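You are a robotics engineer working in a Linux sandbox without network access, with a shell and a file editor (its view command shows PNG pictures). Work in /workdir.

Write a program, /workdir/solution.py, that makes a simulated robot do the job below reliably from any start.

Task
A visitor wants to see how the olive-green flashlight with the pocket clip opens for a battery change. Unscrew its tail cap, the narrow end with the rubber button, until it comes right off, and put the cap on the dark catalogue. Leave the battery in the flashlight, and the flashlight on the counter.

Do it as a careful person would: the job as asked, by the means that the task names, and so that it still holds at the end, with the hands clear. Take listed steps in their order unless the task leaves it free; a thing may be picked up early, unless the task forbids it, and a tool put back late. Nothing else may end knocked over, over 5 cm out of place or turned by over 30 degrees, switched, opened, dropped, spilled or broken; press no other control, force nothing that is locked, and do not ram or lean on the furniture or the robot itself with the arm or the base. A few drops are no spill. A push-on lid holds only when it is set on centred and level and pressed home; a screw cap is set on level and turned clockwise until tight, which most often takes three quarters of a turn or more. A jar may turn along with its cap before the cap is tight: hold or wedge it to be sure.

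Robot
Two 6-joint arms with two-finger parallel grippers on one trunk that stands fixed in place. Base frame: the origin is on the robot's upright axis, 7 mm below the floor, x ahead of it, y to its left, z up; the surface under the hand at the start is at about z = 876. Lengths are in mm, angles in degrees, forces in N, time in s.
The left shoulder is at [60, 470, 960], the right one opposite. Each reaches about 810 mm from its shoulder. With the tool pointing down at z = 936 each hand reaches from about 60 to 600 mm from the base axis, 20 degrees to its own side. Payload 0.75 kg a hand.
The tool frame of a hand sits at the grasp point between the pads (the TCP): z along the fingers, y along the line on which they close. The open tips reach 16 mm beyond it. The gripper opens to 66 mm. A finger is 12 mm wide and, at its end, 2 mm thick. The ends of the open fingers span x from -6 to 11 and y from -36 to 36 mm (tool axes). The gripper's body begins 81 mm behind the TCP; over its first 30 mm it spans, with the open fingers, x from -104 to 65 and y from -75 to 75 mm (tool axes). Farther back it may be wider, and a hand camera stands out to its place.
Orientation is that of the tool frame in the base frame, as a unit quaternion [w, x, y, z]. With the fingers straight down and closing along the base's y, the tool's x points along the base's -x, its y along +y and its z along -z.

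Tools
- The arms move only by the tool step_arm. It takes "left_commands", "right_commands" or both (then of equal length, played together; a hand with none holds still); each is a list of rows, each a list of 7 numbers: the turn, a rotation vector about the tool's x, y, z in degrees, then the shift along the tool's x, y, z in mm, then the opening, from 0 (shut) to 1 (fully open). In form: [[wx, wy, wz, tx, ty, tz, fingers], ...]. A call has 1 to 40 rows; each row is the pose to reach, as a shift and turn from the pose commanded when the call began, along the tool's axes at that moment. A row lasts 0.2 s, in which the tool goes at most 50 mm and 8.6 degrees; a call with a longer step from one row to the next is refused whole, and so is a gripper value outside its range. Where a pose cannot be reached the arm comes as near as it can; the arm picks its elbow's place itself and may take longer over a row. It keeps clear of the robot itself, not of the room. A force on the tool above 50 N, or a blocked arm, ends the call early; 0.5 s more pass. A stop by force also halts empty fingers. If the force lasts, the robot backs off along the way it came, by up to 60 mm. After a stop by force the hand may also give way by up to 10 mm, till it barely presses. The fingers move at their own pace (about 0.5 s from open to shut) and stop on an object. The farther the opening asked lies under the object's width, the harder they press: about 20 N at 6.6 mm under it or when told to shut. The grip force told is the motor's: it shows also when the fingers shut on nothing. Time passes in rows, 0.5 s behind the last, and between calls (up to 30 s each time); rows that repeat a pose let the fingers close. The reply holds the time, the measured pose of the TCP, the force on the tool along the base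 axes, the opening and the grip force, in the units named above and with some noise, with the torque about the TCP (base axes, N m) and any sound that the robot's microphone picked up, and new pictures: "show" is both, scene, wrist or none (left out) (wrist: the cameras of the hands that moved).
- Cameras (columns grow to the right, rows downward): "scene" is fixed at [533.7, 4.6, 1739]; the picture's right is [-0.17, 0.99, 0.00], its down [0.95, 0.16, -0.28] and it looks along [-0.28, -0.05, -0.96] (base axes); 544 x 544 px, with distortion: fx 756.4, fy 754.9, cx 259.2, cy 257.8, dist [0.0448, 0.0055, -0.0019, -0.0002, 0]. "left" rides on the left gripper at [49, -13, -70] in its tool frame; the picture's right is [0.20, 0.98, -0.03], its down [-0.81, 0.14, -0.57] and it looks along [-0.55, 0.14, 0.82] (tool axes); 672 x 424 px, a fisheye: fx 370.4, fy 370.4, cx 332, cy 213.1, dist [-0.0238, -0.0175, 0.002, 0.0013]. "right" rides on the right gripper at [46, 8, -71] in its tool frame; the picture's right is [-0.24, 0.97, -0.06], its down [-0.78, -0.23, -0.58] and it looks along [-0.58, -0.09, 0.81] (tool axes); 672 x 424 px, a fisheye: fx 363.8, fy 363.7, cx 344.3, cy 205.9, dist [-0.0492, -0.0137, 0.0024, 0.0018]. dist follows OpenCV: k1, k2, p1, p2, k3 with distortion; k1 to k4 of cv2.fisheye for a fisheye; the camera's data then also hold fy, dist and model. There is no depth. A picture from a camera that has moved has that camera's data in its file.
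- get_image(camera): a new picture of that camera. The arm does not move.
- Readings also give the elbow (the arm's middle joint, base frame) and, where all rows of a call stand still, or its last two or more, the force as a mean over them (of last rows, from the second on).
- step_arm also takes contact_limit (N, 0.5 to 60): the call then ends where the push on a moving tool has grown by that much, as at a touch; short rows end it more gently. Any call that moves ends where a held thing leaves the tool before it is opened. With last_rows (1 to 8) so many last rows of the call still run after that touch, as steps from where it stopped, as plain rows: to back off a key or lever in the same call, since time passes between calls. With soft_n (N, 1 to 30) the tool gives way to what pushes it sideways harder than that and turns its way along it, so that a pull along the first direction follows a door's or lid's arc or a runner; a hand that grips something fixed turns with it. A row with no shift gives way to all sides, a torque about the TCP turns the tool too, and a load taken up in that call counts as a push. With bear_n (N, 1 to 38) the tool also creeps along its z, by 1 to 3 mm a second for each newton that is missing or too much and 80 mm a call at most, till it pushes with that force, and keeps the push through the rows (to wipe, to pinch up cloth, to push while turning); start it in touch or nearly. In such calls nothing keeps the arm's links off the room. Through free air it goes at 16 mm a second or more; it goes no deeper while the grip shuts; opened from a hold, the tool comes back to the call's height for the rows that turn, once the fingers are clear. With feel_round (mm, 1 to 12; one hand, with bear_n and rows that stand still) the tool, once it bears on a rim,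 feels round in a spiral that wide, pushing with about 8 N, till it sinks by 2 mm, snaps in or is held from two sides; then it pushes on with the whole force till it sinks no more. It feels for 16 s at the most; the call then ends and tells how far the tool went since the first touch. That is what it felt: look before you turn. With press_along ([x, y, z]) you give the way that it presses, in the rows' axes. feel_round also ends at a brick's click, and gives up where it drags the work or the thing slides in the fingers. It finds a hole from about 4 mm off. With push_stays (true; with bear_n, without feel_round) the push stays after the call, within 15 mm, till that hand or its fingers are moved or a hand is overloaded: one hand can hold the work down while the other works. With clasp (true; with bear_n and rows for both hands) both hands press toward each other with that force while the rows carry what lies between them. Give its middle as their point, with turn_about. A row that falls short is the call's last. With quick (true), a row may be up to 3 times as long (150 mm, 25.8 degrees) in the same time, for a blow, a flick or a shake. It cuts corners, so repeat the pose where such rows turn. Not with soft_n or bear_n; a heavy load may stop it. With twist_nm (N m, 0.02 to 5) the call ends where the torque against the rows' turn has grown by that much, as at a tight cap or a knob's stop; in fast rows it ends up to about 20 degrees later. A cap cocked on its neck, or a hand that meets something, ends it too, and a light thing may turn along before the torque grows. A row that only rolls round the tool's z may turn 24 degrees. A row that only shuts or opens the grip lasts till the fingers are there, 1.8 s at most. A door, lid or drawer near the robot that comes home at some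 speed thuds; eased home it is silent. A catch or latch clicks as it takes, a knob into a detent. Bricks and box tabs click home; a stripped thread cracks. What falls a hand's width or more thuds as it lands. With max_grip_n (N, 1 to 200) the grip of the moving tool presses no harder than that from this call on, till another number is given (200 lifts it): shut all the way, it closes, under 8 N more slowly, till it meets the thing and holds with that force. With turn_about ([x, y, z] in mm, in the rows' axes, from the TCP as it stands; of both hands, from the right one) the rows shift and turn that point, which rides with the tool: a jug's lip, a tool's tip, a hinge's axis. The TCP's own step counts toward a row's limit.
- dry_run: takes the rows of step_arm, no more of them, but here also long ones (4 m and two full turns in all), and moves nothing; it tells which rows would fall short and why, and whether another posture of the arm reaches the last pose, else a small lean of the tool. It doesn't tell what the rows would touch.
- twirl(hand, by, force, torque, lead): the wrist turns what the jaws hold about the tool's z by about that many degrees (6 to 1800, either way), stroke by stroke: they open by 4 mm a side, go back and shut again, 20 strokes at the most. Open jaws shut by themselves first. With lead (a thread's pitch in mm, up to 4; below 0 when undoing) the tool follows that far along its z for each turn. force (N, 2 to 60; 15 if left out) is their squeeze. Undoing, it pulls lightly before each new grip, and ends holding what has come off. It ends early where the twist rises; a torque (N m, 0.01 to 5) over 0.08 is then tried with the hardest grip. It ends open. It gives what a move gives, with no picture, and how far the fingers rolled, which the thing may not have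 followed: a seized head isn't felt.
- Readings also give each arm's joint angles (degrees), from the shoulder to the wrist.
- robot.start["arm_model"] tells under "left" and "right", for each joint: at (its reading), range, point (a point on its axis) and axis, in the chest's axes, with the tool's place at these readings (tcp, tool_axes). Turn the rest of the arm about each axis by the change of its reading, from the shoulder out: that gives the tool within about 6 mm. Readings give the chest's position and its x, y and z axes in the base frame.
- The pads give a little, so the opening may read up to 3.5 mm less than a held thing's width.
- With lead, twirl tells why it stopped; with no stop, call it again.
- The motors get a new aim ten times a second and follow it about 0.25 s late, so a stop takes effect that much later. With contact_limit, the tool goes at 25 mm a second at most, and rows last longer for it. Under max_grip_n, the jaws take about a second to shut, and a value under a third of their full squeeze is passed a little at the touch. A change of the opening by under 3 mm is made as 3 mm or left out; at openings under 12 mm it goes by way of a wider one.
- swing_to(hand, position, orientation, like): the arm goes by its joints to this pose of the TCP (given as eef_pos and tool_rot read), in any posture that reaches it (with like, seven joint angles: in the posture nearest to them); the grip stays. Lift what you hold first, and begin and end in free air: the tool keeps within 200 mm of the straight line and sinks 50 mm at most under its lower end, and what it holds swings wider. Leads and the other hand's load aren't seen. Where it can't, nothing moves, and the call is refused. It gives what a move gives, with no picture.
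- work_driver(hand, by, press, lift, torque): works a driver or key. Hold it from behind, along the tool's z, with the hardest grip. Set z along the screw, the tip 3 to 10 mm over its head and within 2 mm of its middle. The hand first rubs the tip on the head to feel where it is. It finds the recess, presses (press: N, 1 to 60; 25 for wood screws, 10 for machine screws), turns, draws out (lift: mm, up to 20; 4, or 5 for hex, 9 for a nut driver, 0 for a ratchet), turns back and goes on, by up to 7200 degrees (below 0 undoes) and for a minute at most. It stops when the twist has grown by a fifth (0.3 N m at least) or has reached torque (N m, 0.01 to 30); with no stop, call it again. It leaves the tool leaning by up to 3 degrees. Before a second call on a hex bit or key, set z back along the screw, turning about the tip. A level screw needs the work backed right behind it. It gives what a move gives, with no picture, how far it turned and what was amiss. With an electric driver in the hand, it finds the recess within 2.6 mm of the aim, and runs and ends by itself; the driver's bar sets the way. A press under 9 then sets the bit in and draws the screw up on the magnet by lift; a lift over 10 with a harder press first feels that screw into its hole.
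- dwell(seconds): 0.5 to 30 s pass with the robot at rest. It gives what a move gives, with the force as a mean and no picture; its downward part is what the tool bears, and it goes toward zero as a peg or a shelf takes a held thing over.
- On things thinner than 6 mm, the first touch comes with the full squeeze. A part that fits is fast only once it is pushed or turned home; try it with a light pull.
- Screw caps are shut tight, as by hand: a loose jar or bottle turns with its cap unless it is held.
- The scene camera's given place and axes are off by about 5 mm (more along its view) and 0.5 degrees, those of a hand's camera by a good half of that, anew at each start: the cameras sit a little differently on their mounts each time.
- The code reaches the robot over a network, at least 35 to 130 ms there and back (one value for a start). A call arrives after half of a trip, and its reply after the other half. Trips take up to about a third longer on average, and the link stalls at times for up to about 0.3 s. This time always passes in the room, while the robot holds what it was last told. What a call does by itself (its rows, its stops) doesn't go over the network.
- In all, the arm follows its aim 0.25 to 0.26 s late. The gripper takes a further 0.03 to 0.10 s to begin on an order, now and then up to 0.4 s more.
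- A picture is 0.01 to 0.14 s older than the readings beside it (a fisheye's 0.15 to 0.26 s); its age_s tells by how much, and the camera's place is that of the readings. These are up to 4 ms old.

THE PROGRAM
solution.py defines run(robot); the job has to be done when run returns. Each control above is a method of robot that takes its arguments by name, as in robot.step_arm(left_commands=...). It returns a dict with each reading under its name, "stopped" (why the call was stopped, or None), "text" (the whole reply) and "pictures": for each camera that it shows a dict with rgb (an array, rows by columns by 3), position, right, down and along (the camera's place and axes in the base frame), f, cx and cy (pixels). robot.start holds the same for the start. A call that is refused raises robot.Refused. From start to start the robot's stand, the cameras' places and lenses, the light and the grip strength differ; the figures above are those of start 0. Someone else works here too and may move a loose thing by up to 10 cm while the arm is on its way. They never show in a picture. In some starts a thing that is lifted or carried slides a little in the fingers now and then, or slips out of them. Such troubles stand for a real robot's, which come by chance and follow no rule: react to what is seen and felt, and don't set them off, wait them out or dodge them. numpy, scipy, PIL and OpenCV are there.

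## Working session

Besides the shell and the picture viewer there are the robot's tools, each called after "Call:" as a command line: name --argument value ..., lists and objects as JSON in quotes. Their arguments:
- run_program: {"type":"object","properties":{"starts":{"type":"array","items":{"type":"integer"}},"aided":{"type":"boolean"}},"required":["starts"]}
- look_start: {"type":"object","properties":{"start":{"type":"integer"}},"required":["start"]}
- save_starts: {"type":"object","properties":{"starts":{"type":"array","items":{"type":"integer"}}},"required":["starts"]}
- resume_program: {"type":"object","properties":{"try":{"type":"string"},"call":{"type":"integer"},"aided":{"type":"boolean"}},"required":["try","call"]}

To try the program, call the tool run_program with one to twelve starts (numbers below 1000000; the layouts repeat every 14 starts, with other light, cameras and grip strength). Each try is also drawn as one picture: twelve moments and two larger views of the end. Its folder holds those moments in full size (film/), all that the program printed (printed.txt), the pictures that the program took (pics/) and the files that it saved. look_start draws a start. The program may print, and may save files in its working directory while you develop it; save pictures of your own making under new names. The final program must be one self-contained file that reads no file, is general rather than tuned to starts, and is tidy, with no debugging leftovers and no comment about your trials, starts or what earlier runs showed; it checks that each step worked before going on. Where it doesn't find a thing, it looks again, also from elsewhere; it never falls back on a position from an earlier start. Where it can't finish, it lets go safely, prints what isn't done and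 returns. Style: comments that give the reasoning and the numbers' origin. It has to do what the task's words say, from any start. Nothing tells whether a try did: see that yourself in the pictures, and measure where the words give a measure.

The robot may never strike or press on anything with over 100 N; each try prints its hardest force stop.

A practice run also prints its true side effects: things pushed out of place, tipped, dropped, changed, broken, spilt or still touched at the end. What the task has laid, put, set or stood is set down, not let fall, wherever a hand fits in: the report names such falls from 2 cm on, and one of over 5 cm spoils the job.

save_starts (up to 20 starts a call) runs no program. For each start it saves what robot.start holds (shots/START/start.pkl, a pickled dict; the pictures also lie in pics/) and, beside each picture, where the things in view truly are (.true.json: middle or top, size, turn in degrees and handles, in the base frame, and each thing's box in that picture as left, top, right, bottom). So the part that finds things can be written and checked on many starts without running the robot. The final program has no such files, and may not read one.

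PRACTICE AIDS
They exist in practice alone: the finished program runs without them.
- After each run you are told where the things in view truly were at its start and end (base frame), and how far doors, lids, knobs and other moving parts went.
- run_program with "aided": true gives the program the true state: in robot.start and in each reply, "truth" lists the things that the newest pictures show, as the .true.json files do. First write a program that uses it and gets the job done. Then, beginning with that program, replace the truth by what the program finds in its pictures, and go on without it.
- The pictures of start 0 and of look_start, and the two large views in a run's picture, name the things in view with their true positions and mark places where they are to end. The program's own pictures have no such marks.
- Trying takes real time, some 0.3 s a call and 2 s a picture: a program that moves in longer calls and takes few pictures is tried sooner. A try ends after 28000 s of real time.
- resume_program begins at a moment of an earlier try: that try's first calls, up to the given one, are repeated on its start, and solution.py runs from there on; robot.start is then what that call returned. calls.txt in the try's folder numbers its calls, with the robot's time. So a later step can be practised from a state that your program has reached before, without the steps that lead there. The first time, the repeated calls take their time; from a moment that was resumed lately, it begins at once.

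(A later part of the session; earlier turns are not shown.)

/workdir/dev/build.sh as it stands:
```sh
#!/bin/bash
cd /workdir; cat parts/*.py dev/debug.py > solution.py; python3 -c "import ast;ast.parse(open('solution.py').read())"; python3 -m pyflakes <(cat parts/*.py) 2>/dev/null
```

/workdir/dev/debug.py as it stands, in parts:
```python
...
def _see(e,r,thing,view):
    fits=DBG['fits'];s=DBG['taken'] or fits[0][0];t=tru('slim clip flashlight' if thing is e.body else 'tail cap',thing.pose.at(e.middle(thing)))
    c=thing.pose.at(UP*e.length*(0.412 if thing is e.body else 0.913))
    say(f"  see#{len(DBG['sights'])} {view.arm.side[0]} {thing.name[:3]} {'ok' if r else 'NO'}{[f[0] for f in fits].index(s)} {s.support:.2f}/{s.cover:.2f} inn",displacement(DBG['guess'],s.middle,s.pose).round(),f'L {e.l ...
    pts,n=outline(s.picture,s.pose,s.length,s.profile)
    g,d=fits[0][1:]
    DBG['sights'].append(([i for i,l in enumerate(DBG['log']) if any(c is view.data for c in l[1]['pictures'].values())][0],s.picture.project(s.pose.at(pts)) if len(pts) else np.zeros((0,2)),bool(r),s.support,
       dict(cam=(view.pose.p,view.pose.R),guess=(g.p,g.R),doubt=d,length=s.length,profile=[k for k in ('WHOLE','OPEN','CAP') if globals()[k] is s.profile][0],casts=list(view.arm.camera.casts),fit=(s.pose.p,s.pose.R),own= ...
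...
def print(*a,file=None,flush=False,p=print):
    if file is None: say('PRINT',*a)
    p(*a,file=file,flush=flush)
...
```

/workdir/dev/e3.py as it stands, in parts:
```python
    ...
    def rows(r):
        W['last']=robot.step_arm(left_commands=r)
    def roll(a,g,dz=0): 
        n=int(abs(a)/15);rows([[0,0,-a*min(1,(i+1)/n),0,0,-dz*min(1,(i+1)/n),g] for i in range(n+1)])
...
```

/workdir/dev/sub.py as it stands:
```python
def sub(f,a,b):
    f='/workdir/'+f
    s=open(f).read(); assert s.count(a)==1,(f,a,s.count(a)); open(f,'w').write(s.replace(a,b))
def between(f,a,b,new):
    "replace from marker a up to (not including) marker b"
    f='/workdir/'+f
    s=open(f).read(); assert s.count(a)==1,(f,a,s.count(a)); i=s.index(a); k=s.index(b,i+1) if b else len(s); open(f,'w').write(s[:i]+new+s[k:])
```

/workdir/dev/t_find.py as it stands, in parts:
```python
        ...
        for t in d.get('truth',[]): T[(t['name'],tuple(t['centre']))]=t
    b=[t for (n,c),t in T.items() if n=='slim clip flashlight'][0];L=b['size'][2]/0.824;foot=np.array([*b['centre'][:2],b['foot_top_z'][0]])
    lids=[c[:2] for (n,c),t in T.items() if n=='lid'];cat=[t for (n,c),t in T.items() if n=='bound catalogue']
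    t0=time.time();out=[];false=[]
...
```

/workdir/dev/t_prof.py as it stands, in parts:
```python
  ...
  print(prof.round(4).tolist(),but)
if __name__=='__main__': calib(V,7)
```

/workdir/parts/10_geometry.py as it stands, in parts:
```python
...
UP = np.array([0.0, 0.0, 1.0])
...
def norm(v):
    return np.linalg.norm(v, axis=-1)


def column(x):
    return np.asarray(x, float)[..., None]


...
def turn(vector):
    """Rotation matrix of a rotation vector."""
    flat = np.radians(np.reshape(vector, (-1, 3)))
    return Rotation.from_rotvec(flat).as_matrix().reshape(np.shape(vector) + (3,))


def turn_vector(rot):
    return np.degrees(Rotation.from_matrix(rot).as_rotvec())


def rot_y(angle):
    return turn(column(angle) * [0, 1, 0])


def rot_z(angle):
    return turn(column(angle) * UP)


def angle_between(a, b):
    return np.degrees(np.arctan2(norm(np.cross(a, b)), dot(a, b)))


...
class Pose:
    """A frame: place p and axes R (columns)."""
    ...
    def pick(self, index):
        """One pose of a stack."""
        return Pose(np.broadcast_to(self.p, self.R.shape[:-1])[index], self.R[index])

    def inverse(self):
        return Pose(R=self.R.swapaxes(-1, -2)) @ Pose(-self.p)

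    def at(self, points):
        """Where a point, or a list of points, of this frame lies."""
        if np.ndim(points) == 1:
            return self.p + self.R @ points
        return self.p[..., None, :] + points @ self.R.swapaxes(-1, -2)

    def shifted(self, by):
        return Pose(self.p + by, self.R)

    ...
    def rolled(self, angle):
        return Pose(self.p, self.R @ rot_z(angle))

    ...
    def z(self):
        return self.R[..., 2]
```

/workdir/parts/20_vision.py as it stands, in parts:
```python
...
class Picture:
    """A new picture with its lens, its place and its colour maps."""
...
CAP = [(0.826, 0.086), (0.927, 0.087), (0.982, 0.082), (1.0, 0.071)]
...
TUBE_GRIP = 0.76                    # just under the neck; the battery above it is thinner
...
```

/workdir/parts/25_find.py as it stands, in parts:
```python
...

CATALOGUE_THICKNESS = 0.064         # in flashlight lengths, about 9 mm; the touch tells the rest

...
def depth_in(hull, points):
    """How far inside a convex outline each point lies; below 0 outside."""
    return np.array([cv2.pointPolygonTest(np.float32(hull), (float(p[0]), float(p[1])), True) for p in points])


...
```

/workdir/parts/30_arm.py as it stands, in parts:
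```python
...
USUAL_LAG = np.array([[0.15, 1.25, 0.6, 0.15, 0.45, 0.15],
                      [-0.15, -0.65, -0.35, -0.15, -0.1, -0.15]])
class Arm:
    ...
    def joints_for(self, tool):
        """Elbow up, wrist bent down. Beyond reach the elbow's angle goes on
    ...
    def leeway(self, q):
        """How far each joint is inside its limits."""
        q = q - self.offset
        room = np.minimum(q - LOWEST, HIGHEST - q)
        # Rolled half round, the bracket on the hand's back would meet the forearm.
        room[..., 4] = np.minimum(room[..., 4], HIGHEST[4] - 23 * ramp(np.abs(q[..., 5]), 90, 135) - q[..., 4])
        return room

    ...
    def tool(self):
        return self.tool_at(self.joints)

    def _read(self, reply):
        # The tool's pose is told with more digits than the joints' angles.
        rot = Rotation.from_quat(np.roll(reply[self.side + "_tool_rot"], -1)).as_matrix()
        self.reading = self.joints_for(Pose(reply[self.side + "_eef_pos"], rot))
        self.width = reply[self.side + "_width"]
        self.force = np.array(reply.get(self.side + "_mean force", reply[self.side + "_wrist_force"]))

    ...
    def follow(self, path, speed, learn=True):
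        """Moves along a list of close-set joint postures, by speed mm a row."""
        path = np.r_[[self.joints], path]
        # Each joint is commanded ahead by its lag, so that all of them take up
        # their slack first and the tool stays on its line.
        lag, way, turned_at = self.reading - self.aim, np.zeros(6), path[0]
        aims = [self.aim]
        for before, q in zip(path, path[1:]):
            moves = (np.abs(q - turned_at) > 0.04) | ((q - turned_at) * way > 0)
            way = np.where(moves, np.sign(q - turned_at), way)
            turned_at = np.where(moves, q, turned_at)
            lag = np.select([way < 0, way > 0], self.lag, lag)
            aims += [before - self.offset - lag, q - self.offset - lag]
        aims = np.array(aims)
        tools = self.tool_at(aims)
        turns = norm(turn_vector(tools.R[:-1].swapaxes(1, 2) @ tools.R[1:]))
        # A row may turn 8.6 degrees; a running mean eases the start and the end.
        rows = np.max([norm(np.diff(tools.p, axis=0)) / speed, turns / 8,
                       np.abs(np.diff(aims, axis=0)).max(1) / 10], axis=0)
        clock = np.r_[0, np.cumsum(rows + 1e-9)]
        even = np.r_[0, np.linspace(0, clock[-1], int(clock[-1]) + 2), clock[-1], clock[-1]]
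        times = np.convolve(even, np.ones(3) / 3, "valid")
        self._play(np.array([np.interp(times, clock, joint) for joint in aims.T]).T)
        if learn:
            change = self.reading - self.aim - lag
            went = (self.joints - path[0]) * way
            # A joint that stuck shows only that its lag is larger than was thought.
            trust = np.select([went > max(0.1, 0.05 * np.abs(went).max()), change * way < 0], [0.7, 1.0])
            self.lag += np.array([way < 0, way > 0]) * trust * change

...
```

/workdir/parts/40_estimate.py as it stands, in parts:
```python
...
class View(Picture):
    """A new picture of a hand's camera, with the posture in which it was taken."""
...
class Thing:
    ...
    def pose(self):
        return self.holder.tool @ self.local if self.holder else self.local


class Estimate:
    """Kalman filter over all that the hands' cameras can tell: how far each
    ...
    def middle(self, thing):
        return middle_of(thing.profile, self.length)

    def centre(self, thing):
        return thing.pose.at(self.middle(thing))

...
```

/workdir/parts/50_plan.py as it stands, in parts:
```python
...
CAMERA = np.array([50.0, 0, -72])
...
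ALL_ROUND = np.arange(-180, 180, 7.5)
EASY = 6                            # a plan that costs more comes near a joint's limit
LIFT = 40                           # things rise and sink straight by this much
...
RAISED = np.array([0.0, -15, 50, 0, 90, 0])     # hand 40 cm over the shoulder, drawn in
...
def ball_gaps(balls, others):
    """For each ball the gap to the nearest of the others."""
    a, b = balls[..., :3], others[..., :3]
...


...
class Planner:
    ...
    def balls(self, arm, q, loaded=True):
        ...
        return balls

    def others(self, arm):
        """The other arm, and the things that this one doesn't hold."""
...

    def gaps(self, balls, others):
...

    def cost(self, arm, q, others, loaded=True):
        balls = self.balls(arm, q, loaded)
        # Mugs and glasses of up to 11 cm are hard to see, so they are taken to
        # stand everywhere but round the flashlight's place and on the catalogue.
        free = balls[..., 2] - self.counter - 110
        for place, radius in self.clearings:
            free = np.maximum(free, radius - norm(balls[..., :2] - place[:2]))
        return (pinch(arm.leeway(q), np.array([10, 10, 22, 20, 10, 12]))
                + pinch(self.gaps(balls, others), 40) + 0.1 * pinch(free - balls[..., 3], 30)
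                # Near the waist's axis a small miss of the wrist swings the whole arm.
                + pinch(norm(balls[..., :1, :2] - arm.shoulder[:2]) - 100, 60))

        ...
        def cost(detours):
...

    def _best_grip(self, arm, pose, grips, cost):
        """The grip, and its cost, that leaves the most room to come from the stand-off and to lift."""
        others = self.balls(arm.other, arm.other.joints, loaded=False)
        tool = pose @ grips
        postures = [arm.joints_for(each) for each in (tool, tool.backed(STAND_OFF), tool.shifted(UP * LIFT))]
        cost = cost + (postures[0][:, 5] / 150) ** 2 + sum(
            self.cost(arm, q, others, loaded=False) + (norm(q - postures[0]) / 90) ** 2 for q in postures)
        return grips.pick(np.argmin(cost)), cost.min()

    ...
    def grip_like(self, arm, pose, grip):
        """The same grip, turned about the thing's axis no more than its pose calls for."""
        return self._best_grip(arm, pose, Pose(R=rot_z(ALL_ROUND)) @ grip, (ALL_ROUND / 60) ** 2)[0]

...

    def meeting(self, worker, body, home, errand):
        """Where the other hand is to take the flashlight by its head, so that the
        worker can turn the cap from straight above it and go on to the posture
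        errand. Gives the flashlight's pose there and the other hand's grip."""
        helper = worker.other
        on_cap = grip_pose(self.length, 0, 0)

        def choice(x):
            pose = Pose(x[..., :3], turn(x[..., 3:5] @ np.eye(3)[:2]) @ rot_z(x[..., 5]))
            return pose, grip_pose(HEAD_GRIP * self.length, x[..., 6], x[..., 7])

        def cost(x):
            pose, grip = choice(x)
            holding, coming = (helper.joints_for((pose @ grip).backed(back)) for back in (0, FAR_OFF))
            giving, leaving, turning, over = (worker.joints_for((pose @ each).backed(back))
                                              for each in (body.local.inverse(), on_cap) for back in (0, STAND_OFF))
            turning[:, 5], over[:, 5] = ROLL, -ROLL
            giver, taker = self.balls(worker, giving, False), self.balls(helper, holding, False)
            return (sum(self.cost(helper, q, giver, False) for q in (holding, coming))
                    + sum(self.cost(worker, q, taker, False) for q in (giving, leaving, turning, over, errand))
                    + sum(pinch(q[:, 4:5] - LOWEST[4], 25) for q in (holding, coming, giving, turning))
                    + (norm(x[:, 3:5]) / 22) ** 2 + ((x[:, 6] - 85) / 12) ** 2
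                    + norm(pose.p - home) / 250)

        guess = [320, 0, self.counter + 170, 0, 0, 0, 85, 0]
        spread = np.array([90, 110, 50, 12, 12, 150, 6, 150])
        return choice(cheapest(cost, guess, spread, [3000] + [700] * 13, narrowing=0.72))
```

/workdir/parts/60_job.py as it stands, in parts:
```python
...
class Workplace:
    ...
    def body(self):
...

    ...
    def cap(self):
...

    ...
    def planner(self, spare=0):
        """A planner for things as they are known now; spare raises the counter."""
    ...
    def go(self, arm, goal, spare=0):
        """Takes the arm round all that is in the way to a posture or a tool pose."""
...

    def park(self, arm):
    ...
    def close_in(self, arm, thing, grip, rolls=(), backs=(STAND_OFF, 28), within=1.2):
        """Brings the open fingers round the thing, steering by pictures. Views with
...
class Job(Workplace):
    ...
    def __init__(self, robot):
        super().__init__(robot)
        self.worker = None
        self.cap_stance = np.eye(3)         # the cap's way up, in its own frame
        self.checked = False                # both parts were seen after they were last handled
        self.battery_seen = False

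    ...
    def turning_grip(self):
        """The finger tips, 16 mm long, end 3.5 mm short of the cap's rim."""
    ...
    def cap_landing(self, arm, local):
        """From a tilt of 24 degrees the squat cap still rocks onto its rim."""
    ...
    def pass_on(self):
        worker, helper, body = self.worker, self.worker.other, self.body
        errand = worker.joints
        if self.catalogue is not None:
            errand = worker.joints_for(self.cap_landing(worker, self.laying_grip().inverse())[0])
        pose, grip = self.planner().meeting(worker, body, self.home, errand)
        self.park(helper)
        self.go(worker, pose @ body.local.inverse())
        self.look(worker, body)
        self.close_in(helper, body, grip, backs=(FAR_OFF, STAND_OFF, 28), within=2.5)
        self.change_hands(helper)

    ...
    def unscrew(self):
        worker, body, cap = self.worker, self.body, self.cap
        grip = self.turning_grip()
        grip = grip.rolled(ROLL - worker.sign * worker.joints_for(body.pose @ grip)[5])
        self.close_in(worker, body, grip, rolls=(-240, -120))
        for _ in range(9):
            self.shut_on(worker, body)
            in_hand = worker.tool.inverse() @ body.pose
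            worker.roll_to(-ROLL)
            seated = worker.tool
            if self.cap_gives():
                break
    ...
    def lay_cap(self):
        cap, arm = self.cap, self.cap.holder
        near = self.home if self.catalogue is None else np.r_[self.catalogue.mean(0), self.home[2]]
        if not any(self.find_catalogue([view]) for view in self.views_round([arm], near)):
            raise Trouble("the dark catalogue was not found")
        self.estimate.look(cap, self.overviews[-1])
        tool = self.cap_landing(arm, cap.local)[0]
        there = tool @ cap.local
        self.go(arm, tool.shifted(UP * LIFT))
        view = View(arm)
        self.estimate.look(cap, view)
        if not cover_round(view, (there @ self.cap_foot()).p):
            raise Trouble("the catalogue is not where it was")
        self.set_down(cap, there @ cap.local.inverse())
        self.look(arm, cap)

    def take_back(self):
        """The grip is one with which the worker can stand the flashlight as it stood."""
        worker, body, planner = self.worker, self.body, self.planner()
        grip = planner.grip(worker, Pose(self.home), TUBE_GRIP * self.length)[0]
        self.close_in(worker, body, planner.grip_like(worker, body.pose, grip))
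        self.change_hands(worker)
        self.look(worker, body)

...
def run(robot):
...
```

```bash
cd /workdir && python3 - <<'E'
import pickle,glob,numpy as np
W={}
for f in sorted(glob.glob('/workdir/runs/015_start*/log.pkl')+glob.glob('/workdir/runs/02[23]_start*/log.pkl')):
    n=int(f.split('start')[1].split('/')[0]);w=W.setdefault(n,{})
    for tag,d,_ in pickle.load(open(f,'rb')):
        for t in d.get('truth',[]):
            if t['name'] in('slim clip flashlight','tail cap','bound catalogue'): w.setdefault(t['name'],t)
            if t['name']=='water bottle': w.setdefault('b',set()).add(tuple(t['centre'][:2]))
pickle.dump(W,open('/workdir/dev/worlds.pkl','wb'))
for n,w in sorted(W.items()):
    c=w.get('bound catalogue');print(n,w['slim clip flashlight']['centre'],c and c['centre'],w.get('b'))
E
cat > dev/mock.py <<'E'
"""Kinematic mock: exercises planning and control flow with stubbed vision.  mock.py START[:event@call]..."""
import sys,glob,pickle,time,os
os.chdir('/tmp')
for _f in sorted(glob.glob('/workdir/parts/*.py')): exec(compile(open(_f).read(),_f,'exec'))
np.set_printoptions(linewidth=200,formatter={'float':lambda x:f'{round(float(x))+0:g}'})
W=pickle.load(open('/workdir/dev/worlds.pkl','rb'));USUAL_LAG[:]=0
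class Mock:
    class Refused(Exception): pass
    def __init__(s,n,event=None):
        s.start=pickle.load(open(f'/workdir/shots/{n}/start.pkl','rb'));w=W[n];s.n=0;s.event=event
        b=w['slim clip flashlight'];s.L=b['size'][2]/0.825;s.z=b['foot_top_z'][0]
        s.pose={'flashlight':Pose([*b['centre'][:2],s.z])};s.pose['cap']=s.pose['flashlight'];s.turned=0;s.off=False
        c=w['bound catalogue'];s.cat=(np.array([[1,1,0],[-1,1,0],[-1,-1,0],[1,-1,0]])*c['size']/2@rot_z(c['yaw']).T+c['centre'])[:,:2]
        s.bottles=[np.array(x) for x in w.get('b',[])]
        s.tool={a:Pose(s.start[a+'_eef_pos'],Rotation.from_quat(np.roll(s.start[a+'_tool_rot'],-1)).as_matrix()) for a in('left','right')}
        s.width={a:66 for a in s.tool};s.held={a:None for a in s.tool}
    def reply(s):
        d=dict(stopped=None)
        for a,t in s.tool.items(): d.update({a+'_eef_pos':t.p,a+'_tool_rot':np.roll(Rotation.from_matrix(t.R).as_quat(),1),a+'_width':s.width[a],a+'_wrist_force':[0,0,0]})
        return d
    def swing_to(s,**k): return s.reply()
    def drop(s,a,lying):
        name=s.held[a][0];s.held[a]=None;s.width[a]=0;rnd=np.random.default_rng(s.n);h=0.91 if name=='cap' and s.off else 0.5
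        c=s.pose[name].at(UP*h*s.L);c[2]=s.z+12;c[:2]+=rnd.normal(size=2)*25
        p=Pose(c,rot_z(rnd.uniform(0,360))@rot_y(90*lying))@Pose(-UP*h*s.L)
        for k in ([name] if s.off else s.pose): s.pose[k]=p
        print('   ** drop',name,c,p.z*100)
    def step_arm(s,**k):
        (a,rows),=k.items();a=a.split('_')[0];rows=np.array(rows);s.n+=1
        P=Pose(rows[:,3:6],turn(rows[:,:3]));R=np.r_[[np.eye(3)],P.R]
        assert norm(turn_vector(R[:-1].swapaxes(1,2)@R[1:])).max()<8.6 and norm(np.diff(np.r_[[[0,0,0]],P.p],axis=0)).max()<50
        new=s.tool[a]@P.pick(-1);o='left' if a=='right' else 'right'
        if rows[-1,6]>0: s.width[a]=rows[-1,6]*66;s.held[a]=None
        elif s.width[a]>35:
            s.width[a]=0
            for name in('cap','flashlight'):
                q=s.pose[name].inverse().at(new.p)
                if norm(q[:2])<16 and (0.83*s.L<q[2]<s.L+12 if name=='cap' else 0<q[2]<0.83*s.L): s.held[a]=name,new.inverse()@s.pose[name];s.width[a]=23;break
        elif s.held[a]:
            name,local=s.held[a];p=new@local
            if s.held[o] and not s.off:
                s.turned+=np.abs(turn_vector(R[:-1].swapaxes(1,2)@R[1:])[:,2]).sum()
                if s.turned<780: new=Pose(s.tool[a].p,new.R)
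                else: s.off=True
            else:
                low=min(p.at(UP*h*s.L)[2] for h in((0.826,1) if name=='cap' and s.off else (0,0.8)))-12*norm(p.z[:2])
                floor=s.z+9*(depth_in(s.cat,[new.p])[0]>0)
                new=new.shifted(UP*max(floor-low,0))
                for k in ([name] if s.off else s.pose): s.pose[k]=new@local
        s.tool[a]=new
        if s.event and s.held[a] and STEP[0]==s.event and not (s.held[o] and not s.off): s.event=None;s.drop(a,True)
        return s.reply()
STEP=[None]
def setup(m):
    global bottle_places,catalogue_outline,cover_round,battery_shows,spot
    class S: support=cover=quality=0.5
    def vinit(v,arm): v.arm,v.reading=arm,arm.reading;v.mount=Pose(CAMERA);v.pose=arm.tool@v.mount
    View.__init__=vinit;Picture.__init__=lambda p,c:setattr(p,'pose',Pose([500,0,1700]))
    bottle_places=lambda *a:m.bottles
    catalogue_outline=lambda *a:m.cat
    cover_round=lambda v,p:depth_in(m.cat,[p])[0]>12
    battery_shows=lambda *a:True
    def spot(p,L,profile,levels,lying=False):
        s=S();s.pose=m.pose['cap' if profile is CAP else 'flashlight'];s.picture=p;return [s]
    def look(e,thing,view):
        e.x[e.LENGTH]=m.L;t=m.pose[thing.name]
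        return norm(t.at(e.middle(thing))-e.centre(thing))<20
    Estimate.look=look;Estimate.take_in=lambda *a,**k:True
def wrap(cls,name,after=None,before=None):
    f=getattr(cls,name)
    def g(self,*a,**k):
        if before: before(self,*a,**k)
        r=f(self,*a,**k)
        if after: after(self,r,*a,**k)
        return r
    setattr(cls,name,g)
def _b(n): STEP[0]=n;print(n.upper(),end=' ')
for _n in 'fetch pass_on unscrew lay_cap take_back stand recover fetch_cap check'.split(): wrap(Job,_n,None,lambda j,*a,_n=_n,**k:_b(_n))
V='-v' in sys.argv
wrap(Planner,'_best_grip',lambda p,r,a,pose,*x: (V or 6<r[1]<40) and print(f'[grip {a.side[0]} {r[1]:.1f} lean {angle_between(r[0].z,-UP):.0f} back {norm(r[0].p[:2]):.0f}]',end=' '))
wrap(Planner,'landing',lambda p,r,a,*x,**k: (V or STEP[0] in('lay_cap','stand','unscrew')) and print(f'[land {a.side[0]} {r[1]:.1f} lean {angle_between(r[0].z,-UP):.0f}]',end=' '))
wrap(Planner,'meeting',lambda p,r,*x: print('[meet',r[0].p,f'tilt {angle_between(r[0].z,UP):.0f}]',end=' '))
def _route(p,r,a,g):
    gap=p.gaps(p.balls(a,r),p.others(a)).min()
    if gap<15: print(f'<gap {gap:.0f}>',end=' ')
wrap(Planner,'route',_route)
if __name__=='__main__':
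  for arg in sys.argv[1:]:
    if arg[0]=='-': continue
    n,_,ev=arg.partition(':');m=Mock(int(n),ev or None);setup(m);t=time.time();print('==',arg,end=' ');STEP[0]=None
    run(m);print('   calls',m.n,f'{time.time()-t:.0f}s cap depth',depth_in(m.cat,[m.pose['cap'].at(UP*.9*m.L)]),'body',m.pose['flashlight'].p,m.pose['flashlight'].z*100)
E
(python3 dev/mock.py 0 1 2 3 4 5 > /tmp/a.txt 2>&1 & python3 dev/mock.py 6 7 8 9 10 11 >/tmp/b.txt 2>&1; wait; cat /tmp/a.txt /tmp/b.txt)
```

```text
0 [490.0, -44.0, 929.0] [437.0, -221.0, 880.0] {(638.0, -369.0), (502.0, -461.0)}
1 [578.0, 30.0, 921.0] [536.0, -143.0, 871.0] {(586.0, -335.0)}
2 [118.0, 836.0, 1024.0] [286.0, 776.0, 969.0] {(-37.0, 815.0)}
3 [598.0, 116.0, 1050.0] [530.0, -80.0, 993.0] {(620.0, 293.0)}
4 [421.0, 761.0, 1055.0] [537.0, 605.0, 998.0] {(271.0, 856.0)}
5 [147.0, -842.0, 1050.0] [-49.0, -829.0, 994.0] {(277.0, -779.0), (267.0, -645.0)}
9 [542.0, -502.0, 1056.0] [480.0, -672.0, 1000.0] {(717.0, -507.0)}
10 [498.0, 46.0, 925.0] [469.0, -130.0, 876.0] None
11 [565.0, 4.0, 954.0] [524.0, -159.0, 903.0] {(571.0, -384.0)}
12 [547.0, -66.0, 953.0] [481.0, -227.0, 902.0] {(508.0, -493.0)}
14 [490.0, -43.0, 929.0] [437.0, -221.0, 880.0] {(638.0, -368.0), (502.0, -461.0)}
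15 [578.0, 30.0, 921.0] [536.0, -143.0, 871.0] {(586.0, -335.0)}
16 [118.0, 836.0, 1024.0] [286.0, 776.0, 969.0] {(-37.0, 815.0)}
17 [598.0, 116.0, 1050.0] None {(620.0, 293.0)}
18 [421.0, 761.0, 1055.0] [537.0, 605.0, 998.0] {(271.0, 856.0)}
19 [147.0, -842.0, 1050.0] [-49.0, -829.0, 994.0] {(277.0, -779.0), (267.0, -645.0)}
20 [530.0, 505.0, 1056.0] [495.0, 321.0, 1000.0] {(531.0, 712.0)}
22 [155.0, -844.0, 1045.0] [-43.0, -812.0, 989.0] None
== 0 FETCH PASS_ON [meet [384 -83 1005] tilt 21] UNSCREW Traceback (most recent call last):
  File "/workdir/dev/mock.py", line 91, in <module>
    run(m);print('   calls',m.n,f'{time.time()-t:.0f}s cap depth',depth_in(m.cat,[m.pose['cap'].at(UP*.9*m.L)]),'body',m.pose['flashlight'].p,m.pose['flashlight'].z*100)
    ~~~^^^
  File "/workdir/parts/60_job.py", line 512, in run
    if not job.work(job.next_step, patience=10):
           ~~~~~~~~^^^^^^^^^^^^^^^^^^^^^^^^^^^^
  File "/workdir/parts/60_job.py", line 491, in work
    step()
    ~~~~^^
  File "/workdir/dev/mock.py", line 73, in g
    r=f(self,*a,**k)
  File "/workdir/parts/60_job.py", line 320, in unscrew
    self.close_in(worker, body, grip, rolls=(-240, -120))
    ~~~~~~~~~~~~~^^^^^^^^^^^^^^^^^^^^^^^^^^^^^^^^^^^^^^^^
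  File "/workdir/parts/60_job.py", line 121, in close_in
    arm.follow(swept[-1:], 40, learn=False)
    ~~~~~~~~~~^^^^^^^^^^^^^^^^^^^^^^^^^^^^^
  File "/workdir/parts/30_arm.py", line 137, in follow
    self._play(np.array([np.interp(times, clock, joint) for joint in aims.T]).T)
    ~~~~~~~~~~^^^^^^^^^^^^^^^^^^^^^^^^^^^^^^^^^^^^^^^^^^^^^^^^^^^^^^^^^^^^^^^^^^
  File "/workdir/parts/30_arm.py", line 100, in _play
    reply = self.robot.step_arm(**{self.side + "_commands": rows.tolist()})
  File "/workdir/dev/mock.py", line 31, in step_arm
    assert norm(turn_vector(R[:-1].swapaxes(1,2)@R[1:])).max()<8.6 and norm(np.diff(np.r_[[[0,0,0]],P.p],axis=0)).max()<50
           ^^^^^^^^^^^^^^^^^^^^^^^^^^^^^^^^^^^^^^^^^^^^^^^^^^^^^^^^^^^^^^^^^^^^^^^^^^^^^^^^^^^^^^^^^^^^^^^^^^^^^^^^^^^^^^^
AssertionError
Traceback (most recent call last):
  File "/workdir/dev/mock.py", line 90, in <module>
    n,_,ev=arg.partition(':');m=Mock(int(n),ev or None);setup(m);t=time.time();print('==',arg,end=' ');STEP[0]=None
                                ~~~~^^^^^^^^^^^^^^^^^^^
  File "/workdir/dev/mock.py", line 10, in __init__
    s.start=pickle.load(open(f'/workdir/shots/{n}/start.pkl','rb'));w=W[n];s.n=0;s.event=event
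                                                                      ~^^^
KeyError: 6
```

```bash
cd /workdir && sed -i 's|np.abs(np.diff(aims, axis=0)).max(1) / 10\]|np.abs(np.diff(aims, axis=0)).max(1) / 8]|' parts/30_arm.py && export OMP_NUM_THREADS=1 OPENBLAS_NUM_THREADS=1 && (python3 dev/mock.py 0 1 2 3 4 5 > /tmp/a.txt 2>&1 & python3 dev/mock.py 20 22 9 10 11 12 >/tmp/b.txt 2>&1; wait; tail -n 14 /tmp/a.txt /tmp/b.txt)
```

```text
==> /tmp/a.txt <==
== 0 FETCH PASS_ON [meet [384 -83 1005] tilt 21] UNSCREW [land r 1.2 lean 0] LAY_CAP [land r 1.2 lean 0] TAKE_BACK [grip r 12.1 lean 55 back 0] STAND [land r 1.2 lean 55] CHECK Done.
   calls 102 12s cap depth [66] body [490 -46 882] [0 0 100]
== 1 FETCH PASS_ON [meet [399 -67 997] tilt 22] UNSCREW [land r 1.6 lean 0] LAY_CAP [land r 1.6 lean 0] TAKE_BACK [grip r 10.6 lean 70 back 0] STAND [land r 4.2 lean 70] CHECK Done.
   calls 103 11s cap depth [66] body [580 28 871] [0 1 100]
== 2 FETCH PASS_ON [meet [279 138 1082] tilt 31] UNSCREW [land l 1.4 lean 0] LAY_CAP [land l 1.2 lean 0] TAKE_BACK STAND [land l 0.4 lean 0] CHECK Done.
   calls 105 13s cap depth [74] body [118 835 971] [0 0 100]
== 3 FETCH PASS_ON [meet [285 23 1103] tilt 34] UNSCREW [land l 78.6 lean 24] LAY_CAP [land l 31.4 lean 50] TAKE_BACK STAND [land l 1.3 lean 45] CHECK Done.
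   calls 115 15s cap depth [68] body [594 116 993] [1 0 100]
== 4 FETCH PASS_ON [meet [304 115 1110] tilt 35] UNSCREW [land l 1.3 lean 0] LAY_CAP [land l 1.1 lean 0] TAKE_BACK STAND [land l 0.3 lean 10] CHECK Done.
   calls 104 13s cap depth [76] body [420 760 999] [0 0 100]
== 5 FETCH PASS_ON [meet [285 -117 1104] tilt 34] UNSCREW [land r 1.6 lean 0] LAY_CAP [land r 1.2 lean 0] TAKE_BACK STAND [land r 0.4 lean 10] <gap 11> CHECK Done.
   calls 105 14s cap depth [80] body [147 -841 995] [0 0 100]

==> /tmp/b.txt <==
== 20 FETCH PASS_ON [meet [310 103 1111] tilt 34] UNSCREW [land l 1.2 lean 0] LAY_CAP [land l 1.2 lean 0] TAKE_BACK STAND [land l 0.2 lean 15] CHECK Done.
   calls 101 11s cap depth [70] body [529 505 1000] [0 0 100]
== 22 FETCH PASS_ON [meet [285 -121 1100] tilt 33] UNSCREW [land r 1.6 lean 0] LAY_CAP [land r 1.1 lean 0] TAKE_BACK STAND [land r 0.3 lean 5] CHECK Done.
   calls 104 10s cap depth [78] body [155 -843 989] [0 0 100]
== 9 FETCH PASS_ON [meet [363 -118 1116] tilt 35] UNSCREW [land r 1.4 lean 0] LAY_CAP [land r 1.2 lean 0] TAKE_BACK STAND [land r 0.2 lean 15] CHECK Done.
   calls 101 11s cap depth [80] body [541 -502 1001] [0 0 100]
== 10 FETCH PASS_ON [meet [340 -50 1004] tilt 21] UNSCREW [land r 1.3 lean 0] LAY_CAP [land r 1.3 lean 0] TAKE_BACK [grip r 6.7 lean 60 back 0] STAND [land r 0.7 lean 60] CHECK Done.
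   calls 102 10s cap depth [69] body [498 44 878] [0 1 100]
== 11 FETCH PASS_ON [meet [405 -73 1025] tilt 25] UNSCREW [land r 1.6 lean 0] LAY_CAP [land r 1.4 lean 0] TAKE_BACK [grip r 6.7 lean 60 back 0] STAND [land r 0.6 lean 60] CHECK Done.
   calls 103 12s cap depth [69] body [566 2 904] [0 0 100]
== 12 FETCH PASS_ON [meet [392 -92 1025] tilt 24] UNSCREW [land r 1.2 lean 0] LAY_CAP [land r 1.2 lean 0] TAKE_BACK STAND [land r 0.3 lean 45] CHECK Done.
   calls 102 13s cap depth [62] body [546 -67 905] [0 0 100]
```

```bash
cd /workdir && python3 - <<'E'
exec(open('/workdir/dev/sub.py').read())
sub('parts/50_plan.py','''    def _best_grip(self, arm, pose, grips, cost):
        """The grip, and its cost, that leaves the most room to come from the stand-off and to lift."""
        others = self.balls(arm.other, arm.other.joints, loaded=False)
''','''    def _best_grip(self, arm, pose, grips, cost, other_joints=RAISED):
        """The grip, and its cost, that leaves the most room to come from the stand-off and to lift."""
        others = self.balls(arm.other, other_joints, loaded=False)
''')
sub('parts/50_plan.py','''        """The same grip, turned about the thing's axis no more than its pose calls for."""
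        return self._best_grip(arm, pose, Pose(R=rot_z(ALL_ROUND)) @ grip, (ALL_ROUND / 60) ** 2)[0]''','''        """The same grip on a thing in the other hand, turned about its axis no more than needed."""
        return self._best_grip(arm, pose, Pose(R=rot_z(ALL_ROUND)) @ grip, (ALL_ROUND / 60) ** 2, arm.other.joints)[0]''')
sub('parts/50_plan.py','def meeting(self, worker, body, home, errand):','def meeting(self, worker, body, home):')
sub('parts/50_plan.py','''worker can turn the cap from straight above it and go on to the posture
        errand. Gives the flashlight's pose there and the other hand's grip."""''','''worker can turn the cap along its axis. Gives the flashlight's pose there,
        which is as near to home and as upright as is easy, and the other hand's grip."""''')
sub('parts/50_plan.py','turning, over, errand))','turning, over))')
between('parts/60_job.py','        errand = worker.joints\n','        self.park(helper)','''        pose, grip = self.planner().meeting(worker, body, self.home)
''')
sub('parts/60_job.py','''        grip = self.turning_grip()
        grip = grip.rolled(''','''        self.offering = worker.other.joints
        grip = self.turning_grip()
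        grip = grip.rolled(''')
sub('parts/60_job.py','''        self.cap_stance = np.eye(3) ''','''        self.offering = None                # the posture in which the other arm holds the flashlight
        self.cap_stance = np.eye(3) ''')
sub('parts/60_job.py','''        near = self.home if self.catalogue is None else np.r_[self.catalogue.mean(0), self.home[2]]
''','''        if arm.other.holds and self.catalogue is not None and self.cap_landing(arm, cap.local)[1] > EASY:
            self.go(arm.other, self.offering - [35, 0, 0, 0, 0, 0])
        near = self.home if self.catalogue is None else np.r_[self.catalogue.mean(0), self.home[2]]
''')
sub('parts/60_job.py','''        worker, body, planner = self.worker, self.body, self.planner()
        grip = planner.grip(worker, Pose(self.home), TUBE_GRIP * self.length)[0]
        self.close_in(worker, body, planner.grip_like(worker, body.pose, grip))
''','''        worker, helper, body = self.worker, self.worker.other, self.body
        if self.offering is not None and norm(helper.joints - self.offering) > 10:
            self.park(worker)
            self.go(helper, self.offering)
        grip = self.planner().grip(worker, Pose(self.home), TUBE_GRIP * self.length)[0]
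        self.close_in(worker, body, self.planner().grip_like(worker, body.pose, grip))
''')
E
export OMP_NUM_THREADS=1 OPENBLAS_NUM_THREADS=1 && (python3 dev/mock.py 3 1 0:pass_on 1:fetch 0:lay_cap > /tmp/a.txt 2>&1 & python3 dev/mock.py 10 11:stand 9:fetch 3:fetch 2:fetch >/tmp/b.txt 2>&1; wait; tail -n 30 /tmp/a.txt /tmp/b.txt)
```

```text
==> /tmp/a.txt <==
== 3 FETCH PASS_ON [meet [381 62 1105] tilt 35] UNSCREW [land l 188.4 lean 24] LAY_CAP [land l 46.1 lean 50] [land l 31.5 lean 50] TAKE_BACK STAND [land l 1.4 lean 45] CHECK Done.
   calls 121 16s cap depth [68] body [594 117 989] [0 0 100]
== 1 FETCH PASS_ON [meet [375 -91 998] tilt 20] UNSCREW [land r 1.7 lean 0] LAY_CAP [land r 1.7 lean 0] [land r 1.4 lean 0] TAKE_BACK STAND [land r 1.3 lean 55] CHECK Done.
   calls 104 10s cap depth [66] body [579 29 875] [0 0 100]
== 0:pass_on FETCH PASS_ON [meet [381 -87 1006] tilt 21]    ** drop cap [333 -136 888] [85 53 0]
Mishap: the right hand has lost what it held.
RECOVER FETCH PASS_ON [meet [353 -55 1008] tilt 22] UNSCREW [land r 1.2 lean 0] LAY_CAP [land r 1.2 lean 0] [land r 1.2 lean 0] TAKE_BACK STAND [land r 0.5 lean 20] CHECK Done.
   calls 118 17s cap depth [66] body [489 -44 881] [0 0 100]
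== 1:fetch FETCH    ** drop cap [569 60 879] [72 69 0]
Mishap: the right hand shut to 0 mm, which doesn't fit the flashlight.
RECOVER FETCH Mishap: the left hand shut to 0 mm, which doesn't fit the flashlight.
RECOVER FETCH Mishap: the left hand shut to 0 mm, which doesn't fit the flashlight.
RECOVER FETCH Mishap: the left hand shut to 0 mm, which doesn't fit the flashlight.
RECOVER FETCH Mishap: the left hand shut to 0 mm, which doesn't fit the flashlight.
RECOVER FETCH Mishap: the left hand shut to 0 mm, which doesn't fit the flashlight.
RECOVER FETCH Mishap: the left hand shut to 0 mm, which doesn't fit the flashlight.
RECOVER FETCH Mishap: the left hand shut to 0 mm, which doesn't fit the flashlight.
RECOVER FETCH Mishap: the left hand shut to 0 mm, which doesn't fit the flashlight.
RECOVER FETCH Mishap: the left hand shut to 0 mm, which doesn't fit the flashlight.
RECOVER Not done: the cap is still on; the cap is not on the catalogue; the flashlight does not stand on the counter.
   calls 164 18s cap depth [-168] body [522 15 879] [72 69 0]
== 0:lay_cap FETCH PASS_ON [meet [381 -87 1006] tilt 21] UNSCREW [land r 1.2 lean 0] LAY_CAP [land r 1.2 lean 0]    ** drop cap [413 -291 888] [94 34 0]
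Mishap: the right hand has lost what it held.
RECOVER TAKE_BACK STAND [land r 0.2 lean 20] CHECK FETCH_CAP [grip r 13.0 lean 80 back 11] [grip r 13.0 lean 80 back 11] LAY_CAP [land r 1.6 lean 8] CHECK Done.
   calls 121 15s cap depth [55] body [490 -44 882] [0 0 100]

==> /tmp/b.txt <==
== 10 FETCH PASS_ON [meet [366 -72 1003] tilt 21] UNSCREW [land r 1.8 lean 0] LAY_CAP [land r 1.8 lean 0] [land r 1.8 lean 0] <gap 15> TAKE_BACK <gap 13> STAND [land r 0.9 lean 45] CHECK Done.
   calls 102 10s cap depth [62] body [498 46 877] [0 0 100]
== 11:stand FETCH PASS_ON [meet [379 -51 1024] tilt 25] UNSCREW [land r 1.5 lean 0] LAY_CAP [land r 1.5 lean 0] [land r 1.4 lean 0] TAKE_BACK STAND [land r 0.7 lean 50]    ** drop flashlight [526 -2 911] [-75 -66 0]
Mishap: the right hand has lost what it held.
RECOVER CHECK FETCH STAND [land r 3.3 lean 60] CHECK Done.
   calls 121 17s cap depth [69] body [565 2 905] [0 1 100]
== 9:fetch FETCH    ** drop cap [533 -472 1007] [72 69 0]
Mishap: the right hand shut to 0 mm, which doesn't fit the flashlight.
RECOVER FETCH PASS_ON [meet [314 -46 1117] tilt 36] UNSCREW [land r 1.4 lean 0] LAY_CAP [land r 1.4 lean 0] [land r 1.2 lean 0] TAKE_BACK STAND [land r 0.2 lean 15] CHECK Done.
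   calls 116 13s cap depth [80] body [541 -502 1000] [0 0 100]
== 3:fetch FETCH    ** drop cap [589 146 1000] [72 69 0]
Mishap: the left hand shut to 0 mm, which doesn't fit the flashlight.
RECOVER FETCH Mishap: no clear way for the left arm.
RECOVER FETCH Mishap: no clear way for the left arm.
RECOVER FETCH Mishap: no clear way for the left arm.
RECOVER FETCH Mishap: no clear way for the left arm.
RECOVER FETCH Mishap: no clear way for the left arm.
RECOVER FETCH Mishap: no clear way for the left arm.
RECOVER FETCH Mishap: no clear way for the left arm.
RECOVER FETCH Mishap: no clear way for the left arm.
RECOVER FETCH Mishap: no clear way for the left arm.
RECOVER Not done: the cap is still on; the cap is not on the catalogue; the flashlight does not stand on the counter.
   calls 99 20s cap depth [-196] body [535 94 1000] [72 69 0]
== 2:fetch FETCH    ** drop cap [83 806 976] [85 53 0]
Mishap: the left hand shut to 0 mm, which doesn't fit the flashlight.
RECOVER FETCH [grip l 8.0 lean 75 back 8] [grip l 8.0 lean 75 back 8] PASS_ON [meet [276 63 1085] tilt 31] UNSCREW [land l 1.4 lean 0] LAY_CAP [land l 1.4 lean 0] [land l 1.2 lean 0] TAKE_BACK STAND [land l 0.4 lean 0] CHECK Done.
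   calls 120 12s cap depth [74] body [118 835 969] [0 0 100]
```

```bash
cd /workdir && cat > /tmp/t.py <<'E'
import sys;sys.argv=['x'];__name__='x'
exec(open('/workdir/dev/mock.py').read())
def dbg(p,r,a,*x,**k):
    if STEP[0]=='lay_cap':
        for t in (r[0],r[0].shifted(UP*40)):
            q=a.joints_for(t);print('\n',t.p,'q',q,'lee',a.leeway(q),'gaps',p.gaps(p.balls(a,q,False),p.others(a)),p.cost(a,q,p.others(a),False),t.R[2,1])
wrap(Planner,'landing',dbg)
m=Mock(3);setup(m);run(m)
E
python3 /tmp/t.py
```

```text
FETCH PASS_ON [meet [381 62 1105] tilt 35] UNSCREW [land l 188.4 lean 24] LAY_CAP [land l 46.1 lean 50] 
 [540 -36 1016] q [43 43 46 16 43 -21] lee [42 23 25 152 31 149] gaps [14 10 24 59 106 109 33 57 55 31 12 39 12 25 39 12 25 39] 26.134661521200222 -1.9288836391739504e-16

 [540 -36 1056] q [43 44 36 14 52 -18] lee [42 22 15 154 40 152] gaps [14 10 14 51 101 103 11 84 30 12 52 33 52 65 41 52 65 79] 17.518288408776634 -1.9288836391739504e-16
[land l 31.5 lean 50] 
 [512 -64 1016] q [50 43 47 -3 41 4] lee [35 23 26 165 29 166] gaps [114 113 113 112 111 111 57 57 55 89 12 132 12 25 39 12 25 39] 19.853485102431268 -1.9288836391739506e-16

 [512 -64 1056] q [50 44 37 -3 49 4] lee [35 22 16 165 37 166] gaps [154 144 134 125 115 105 97 97 95 129 52 127 52 65 79 52 65 79] 11.08864791649688 -1.9288836391739506e-16
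TAKE_BACK STAND [land l 1.4 lean 45] CHECK Done.
```

```bash
cd /workdir && python3 - <<'E'
exec(open('/workdir/dev/sub.py').read())
sub('parts/60_job.py','''        if arm.other.holds and self.catalogue is not None and self.cap_landing(arm, cap.local)[1] > EASY:
            self.go(arm.other, self.offering - [35, 0, 0, 0, 0, 0])
''','''        if arm.other.holds and self.catalogue is not None \\
                and self.planner().elbow_room(arm, self.cap_landing(arm, cap.local)[0]) < 50:
            self.go(arm.other, self.offering - [35, 0, 0, 0, 0, 0])
''')
sub('parts/50_plan.py','''    def cost(self, arm, q, others, loaded=True):''','''    def elbow_room(self, arm, tool):
        """The gap to the other arm, as this one comes down to the pose tool."""
        q = arm.joints_for(tool.shifted(UP * column([0, LIFT, 2 * LIFT])))
        return ball_gaps(self.balls(arm, q), self.balls(arm.other, arm.other.joints)).min()

    def cost(self, arm, q, others, loaded=True):''')
E
export OMP_NUM_THREADS=1 OPENBLAS_NUM_THREADS=1 && (python3 dev/mock.py 3 > /tmp/a.txt 2>&1 & python3 dev/mock.py 10 >/tmp/b.txt 2>&1; wait; tail -qn 30 /tmp/a.txt /tmp/b.txt); dev/build.sh
cat > dev/sum.sh <<'E'
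#!/bin/bash
# short digest of the runs given
for d in "$@"; do echo "== $d $(tail -1 $d/dbg.txt)"; grep -E 'PRINT|!!| NO[0-9]| ok[12]|notice .* False|cover_round False|Error| 0\.[0-3][0-9]/' $d/dbg.txt | cut -c1-200 | head -${N:-14}; done
E
chmod +x dev/sum.sh
```

```text
== 3 FETCH PASS_ON [meet [381 62 1105] tilt 35] UNSCREW [land l 188.4 lean 24] LAY_CAP [land l 46.1 lean 50] [land l 31.5 lean 50] TAKE_BACK STAND [land l 1.4 lean 45] CHECK Done.
   calls 121 14s cap depth [68] body [594 117 989] [0 0 100]
== 10 FETCH PASS_ON [meet [366 -72 1003] tilt 21] UNSCREW [land r 1.8 lean 0] LAY_CAP [land r 1.8 lean 0] [land r 1.3 lean 0] TAKE_BACK STAND [land r 0.9 lean 45] CHECK Done.
   calls 107 11s cap depth [69] body [498 46 879] [0 0 100]
```

Call:
run_program --starts '[1,2,3,5,10]' --aided true

```text
start 1: the program ran to its end; ended at 340 s after 177 calls; force stops 0; side effects: none; picture: runs/024_start1/film.png
truly, at the start (base frame, mm): slim clip flashlight middle [578.0, 30.0, 921.0], turned 9.0 degrees; finch flashlight tail switch middle [578.0, 30.0, 1000.0], slid to -0.0 (shut 0.0, open 2.0); tail cap middle [578.0, 30.0, 987.0], turned 9.0 degrees; bound catalogue middle [536.0, -143.0, 871.0], turned -87.0 degrees; finch flashlight pocket clip middle [580.0, 17.0, 948.0], turned to -0.0 degrees (shut 0.0, open 6.0); lid middle [586.0, -335.0, 1063.0], turned -152.0 degrees; water bottle middle [586.0, -335.0, 967.0], turned -152.0 degrees
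truly, at the end (base frame, mm): slim clip flashlight middle [578.0, 35.0, 921.0], turned 26.0 degrees; lid middle [586.0, -335.0, 1063.0], turned -152.0 degrees
truly, parts that move: finch flashlight tail switch slides from 0 (shut) to 2 (open) mm: -0 at the start, -0 to -0 on the way, -0 at the end; finch flashlight pocket clip turns from 0 (shut) to 6 (open) degrees: -0 at the start, -0 to -0 on the way, -0 at the end; wren flashlight tail switch slides from 0 (shut) to 2 (open) mm: -0 at the start, -0 to -0 on the way, -0 at the end; heron flashlight tail switch slides from 0 (shut) to 2 (open) mm: -0 at the start, -0 to -0 on the way, -0 at the end; tester contact arm turns from 0 (shut) to 100 (open) degrees: -0 at the start, -0 to -0 on the way, -0 at the end
Done.

start 2: the program ran to its end; ended at 321 s after 165 calls; force stops 0; side effects: none; picture: runs/024_start2/film.png
truly, at the start (base frame, mm): slim clip flashlight middle [118.0, 836.0, 1024.0], turned 82.0 degrees; lid middle [-37.0, 815.0, 1182.0], turned 130.0 degrees; finch flashlight tail switch middle [118.0, 836.0, 1112.0], slid to -0.0 (shut 0.0, open 3.0); tail cap middle [118.0, 836.0, 1097.0], turned 82.0 degrees; water bottle middle [-37.0, 815.0, 1075.0], turned 130.0 degrees; finch flashlight pocket clip middle [132.0, 834.0, 1054.0], turned to -0.0 degrees (shut 0.0, open 6.0); bound catalogue middle [286.0, 776.0, 969.0], turned -6.0 degrees; spec card middle [140.0, 1088.0, 1002.0], turned -4.0 degrees; spec card middle [-40.0, 1107.0, 1002.0], turned -5.0 degrees; slim fluted flashlight middle [139.0, 1156.0, 1063.0], turned -4.0 degrees
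truly, at the end (base frame, mm): slim clip flashlight middle [122.0, 835.0, 1024.0], turned 84.0 degrees; finch flashlight tail switch middle [286.0, 742.0, 1001.0], slid to -0.0 (shut 0.0, open 3.0); tail cap middle [286.0, 742.0, 986.0], turned 110.0 degrees
truly, parts that move: finch flashlight tail switch slides from 0 (shut) to 3 (open) mm: -0 at the start, -0 to -0 on the way, -0 at the end; finch flashlight pocket clip turns from 0 (shut) to 6 (open) degrees: -0 at the start, -0 to -0 on the way, -0 at the end; wren flashlight tail switch slides from 0 (shut) to 3 (open) mm: -0 at the start, -0 to -0 on the way, -0 at the end; flashlights drawer slides from 0 (shut) to 396 (open) mm: 0 at the start, 0 to 0 on the way, 0 at the end
Done.

start 3: the program ran to its end; ended at 352 s after 187 calls; force stops 0; side effects: none; picture: runs/024_start3/film.png
truly, at the start (base frame, mm): slim clip flashlight middle [598.0, 116.0, 1050.0], turned -8.0 degrees; lid middle [620.0, 293.0, 1212.0], turned 159.0 degrees; water bottle middle [620.0, 293.0, 1102.0], turned 159.0 degrees; battery tester middle [663.0, -611.0, 1038.0], turned -50.0 degrees; tester contact arm middle [704.0, -577.0, 1131.0], turned to -0.0 degrees (shut 0.0, open 100.0)
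truly, at the end (base frame, mm): slim clip flashlight middle [592.0, 121.0, 1050.0], turned -29.0 degrees; lid middle [620.0, 293.0, 1212.0], turned 159.0 degrees; water bottle middle [620.0, 293.0, 1102.0], turned 159.0 degrees
truly, parts that move: tester contact arm turns from 0 (shut) to 100 (open) degrees: -0 at the start, -0 to -0 on the way, -0 at the end; finch flashlight tail switch slides from 0 (shut) to 3 (open) mm: -0 at the start, -0 to -0 on the way, -0 at the end; finch flashlight pocket clip turns from 0 (shut) to 6 (open) degrees: -0 at the start, -0 to -0 on the way, -0 at the end
Done.

start 5: the program ran to its end; ended at 344 s after 171 calls; force stops 0; side effects: none; picture: runs/024_start5/film.png
truly, at the start (base frame, mm): slim clip flashlight middle [147.0, -842.0, 1050.0], turned -77.0 degrees; finch flashlight tail switch middle [147.0, -842.0, 1140.0], slid to -0.0 (shut 0.0, open 3.0); tail cap middle [147.0, -842.0, 1125.0], turned -77.0 degrees; finch flashlight pocket clip middle [133.0, -846.0, 1080.0], turned to -0.0 degrees (shut 0.0, open 6.0); lid middle [277.0, -779.0, 1212.0], turned 12.0 degrees; lid middle [267.0, -645.0, 1212.0], turned 127.0 degrees; water bottle middle [277.0, -779.0, 1102.0], turned 12.0 degrees; water bottle middle [267.0, -645.0, 1102.0], turned 127.0 degrees; bound catalogue middle [-49.0, -829.0, 994.0], turned -174.0 degrees; tumbler middle [-292.0, -789.0, 1037.0], turned -79.0 degrees; spec card middle [163.0, -1109.0, 1028.0], turned -172.0 degrees
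truly, at the end (base frame, mm): slim clip flashlight middle [146.0, -840.0, 1050.0], turned -67.0 degrees; lid middle [267.0, -645.0, 1212.0], turned 127.0 degrees; lid middle [277.0, -779.0, 1212.0], turned 12.0 degrees; water bottle middle [267.0, -645.0, 1102.0], turned 127.0 degrees; water bottle middle [277.0, -779.0, 1102.0], turned 12.0 degrees; battery middle [146.0, -839.0, 1091.0], turned -64.0 degrees; finch flashlight pocket clip middle [133.0, -845.0, 1080.0], turned to -0.0 degrees (shut 0.0, open 6.0)
truly, parts that move: finch flashlight tail switch slides from 0 (shut) to 3 (open) mm: -0 at the start, -0 to -0 on the way, -0 at the end; finch flashlight pocket clip turns from 0 (shut) to 6 (open) degrees: -0 at the start, -0 to -0 on the way, -0 at the end; wren flashlight tail switch slides from 0 (shut) to 3 (open) mm: -0 at the start, -0 to -0 on the way, -0 at the end; stoat flashlight tail switch slides from 0 (shut) to 3 (open) mm: -0 at the start, -0 to -0 on the way, -0 at the end
Done.

start 10: the program ran to its end; ended at 313 s after 153 calls; force stops 0; side effects: none; picture: runs/024_start10/film.png
truly, at the start (base frame, mm): slim clip flashlight middle [498.0, 46.0, 925.0], turned -8.0 degrees; finch flashlight tail switch middle [498.0, 46.0, 1003.0], slid to -0.0 (shut 0.0, open 2.0); tail cap middle [498.0, 46.0, 990.0], turned -8.0 degrees; bound catalogue middle [469.0, -130.0, 876.0], turned -86.0 degrees; lid middle [654.0, 127.0, 1065.0], turned 115.0 degrees; water bottle middle [654.0, 127.0, 970.0], turned 115.0 degrees; lid middle [655.0, -311.0, 1065.0], turned 60.0 degrees
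truly, at the end (base frame, mm): slim clip flashlight middle [503.0, 47.0, 925.0], turned -1.0 degrees
truly, parts that move: finch flashlight tail switch slides from 0 (shut) to 2 (open) mm: -0 at the start, -0 to -0 on the way, -0 at the end; finch flashlight pocket clip turns from 0 (shut) to 6 (open) degrees: -0 at the start, -0 to -0 on the way, -0 at the end; wren flashlight tail switch slides from 0 (shut) to 2 (open) mm: -0 at the start, -0 to -0 on the way, -0 at the end; vole flashlight tail switch slides from 0 (shut) to 2 (open) mm: -0 at the start, -0 to -0 on the way, -0 at the end; stoat flashlight tail switch slides from 0 (shut) to 2 (open) mm: -0 at the start, -0 to -0 on the way, -0 at the end
Done.
```

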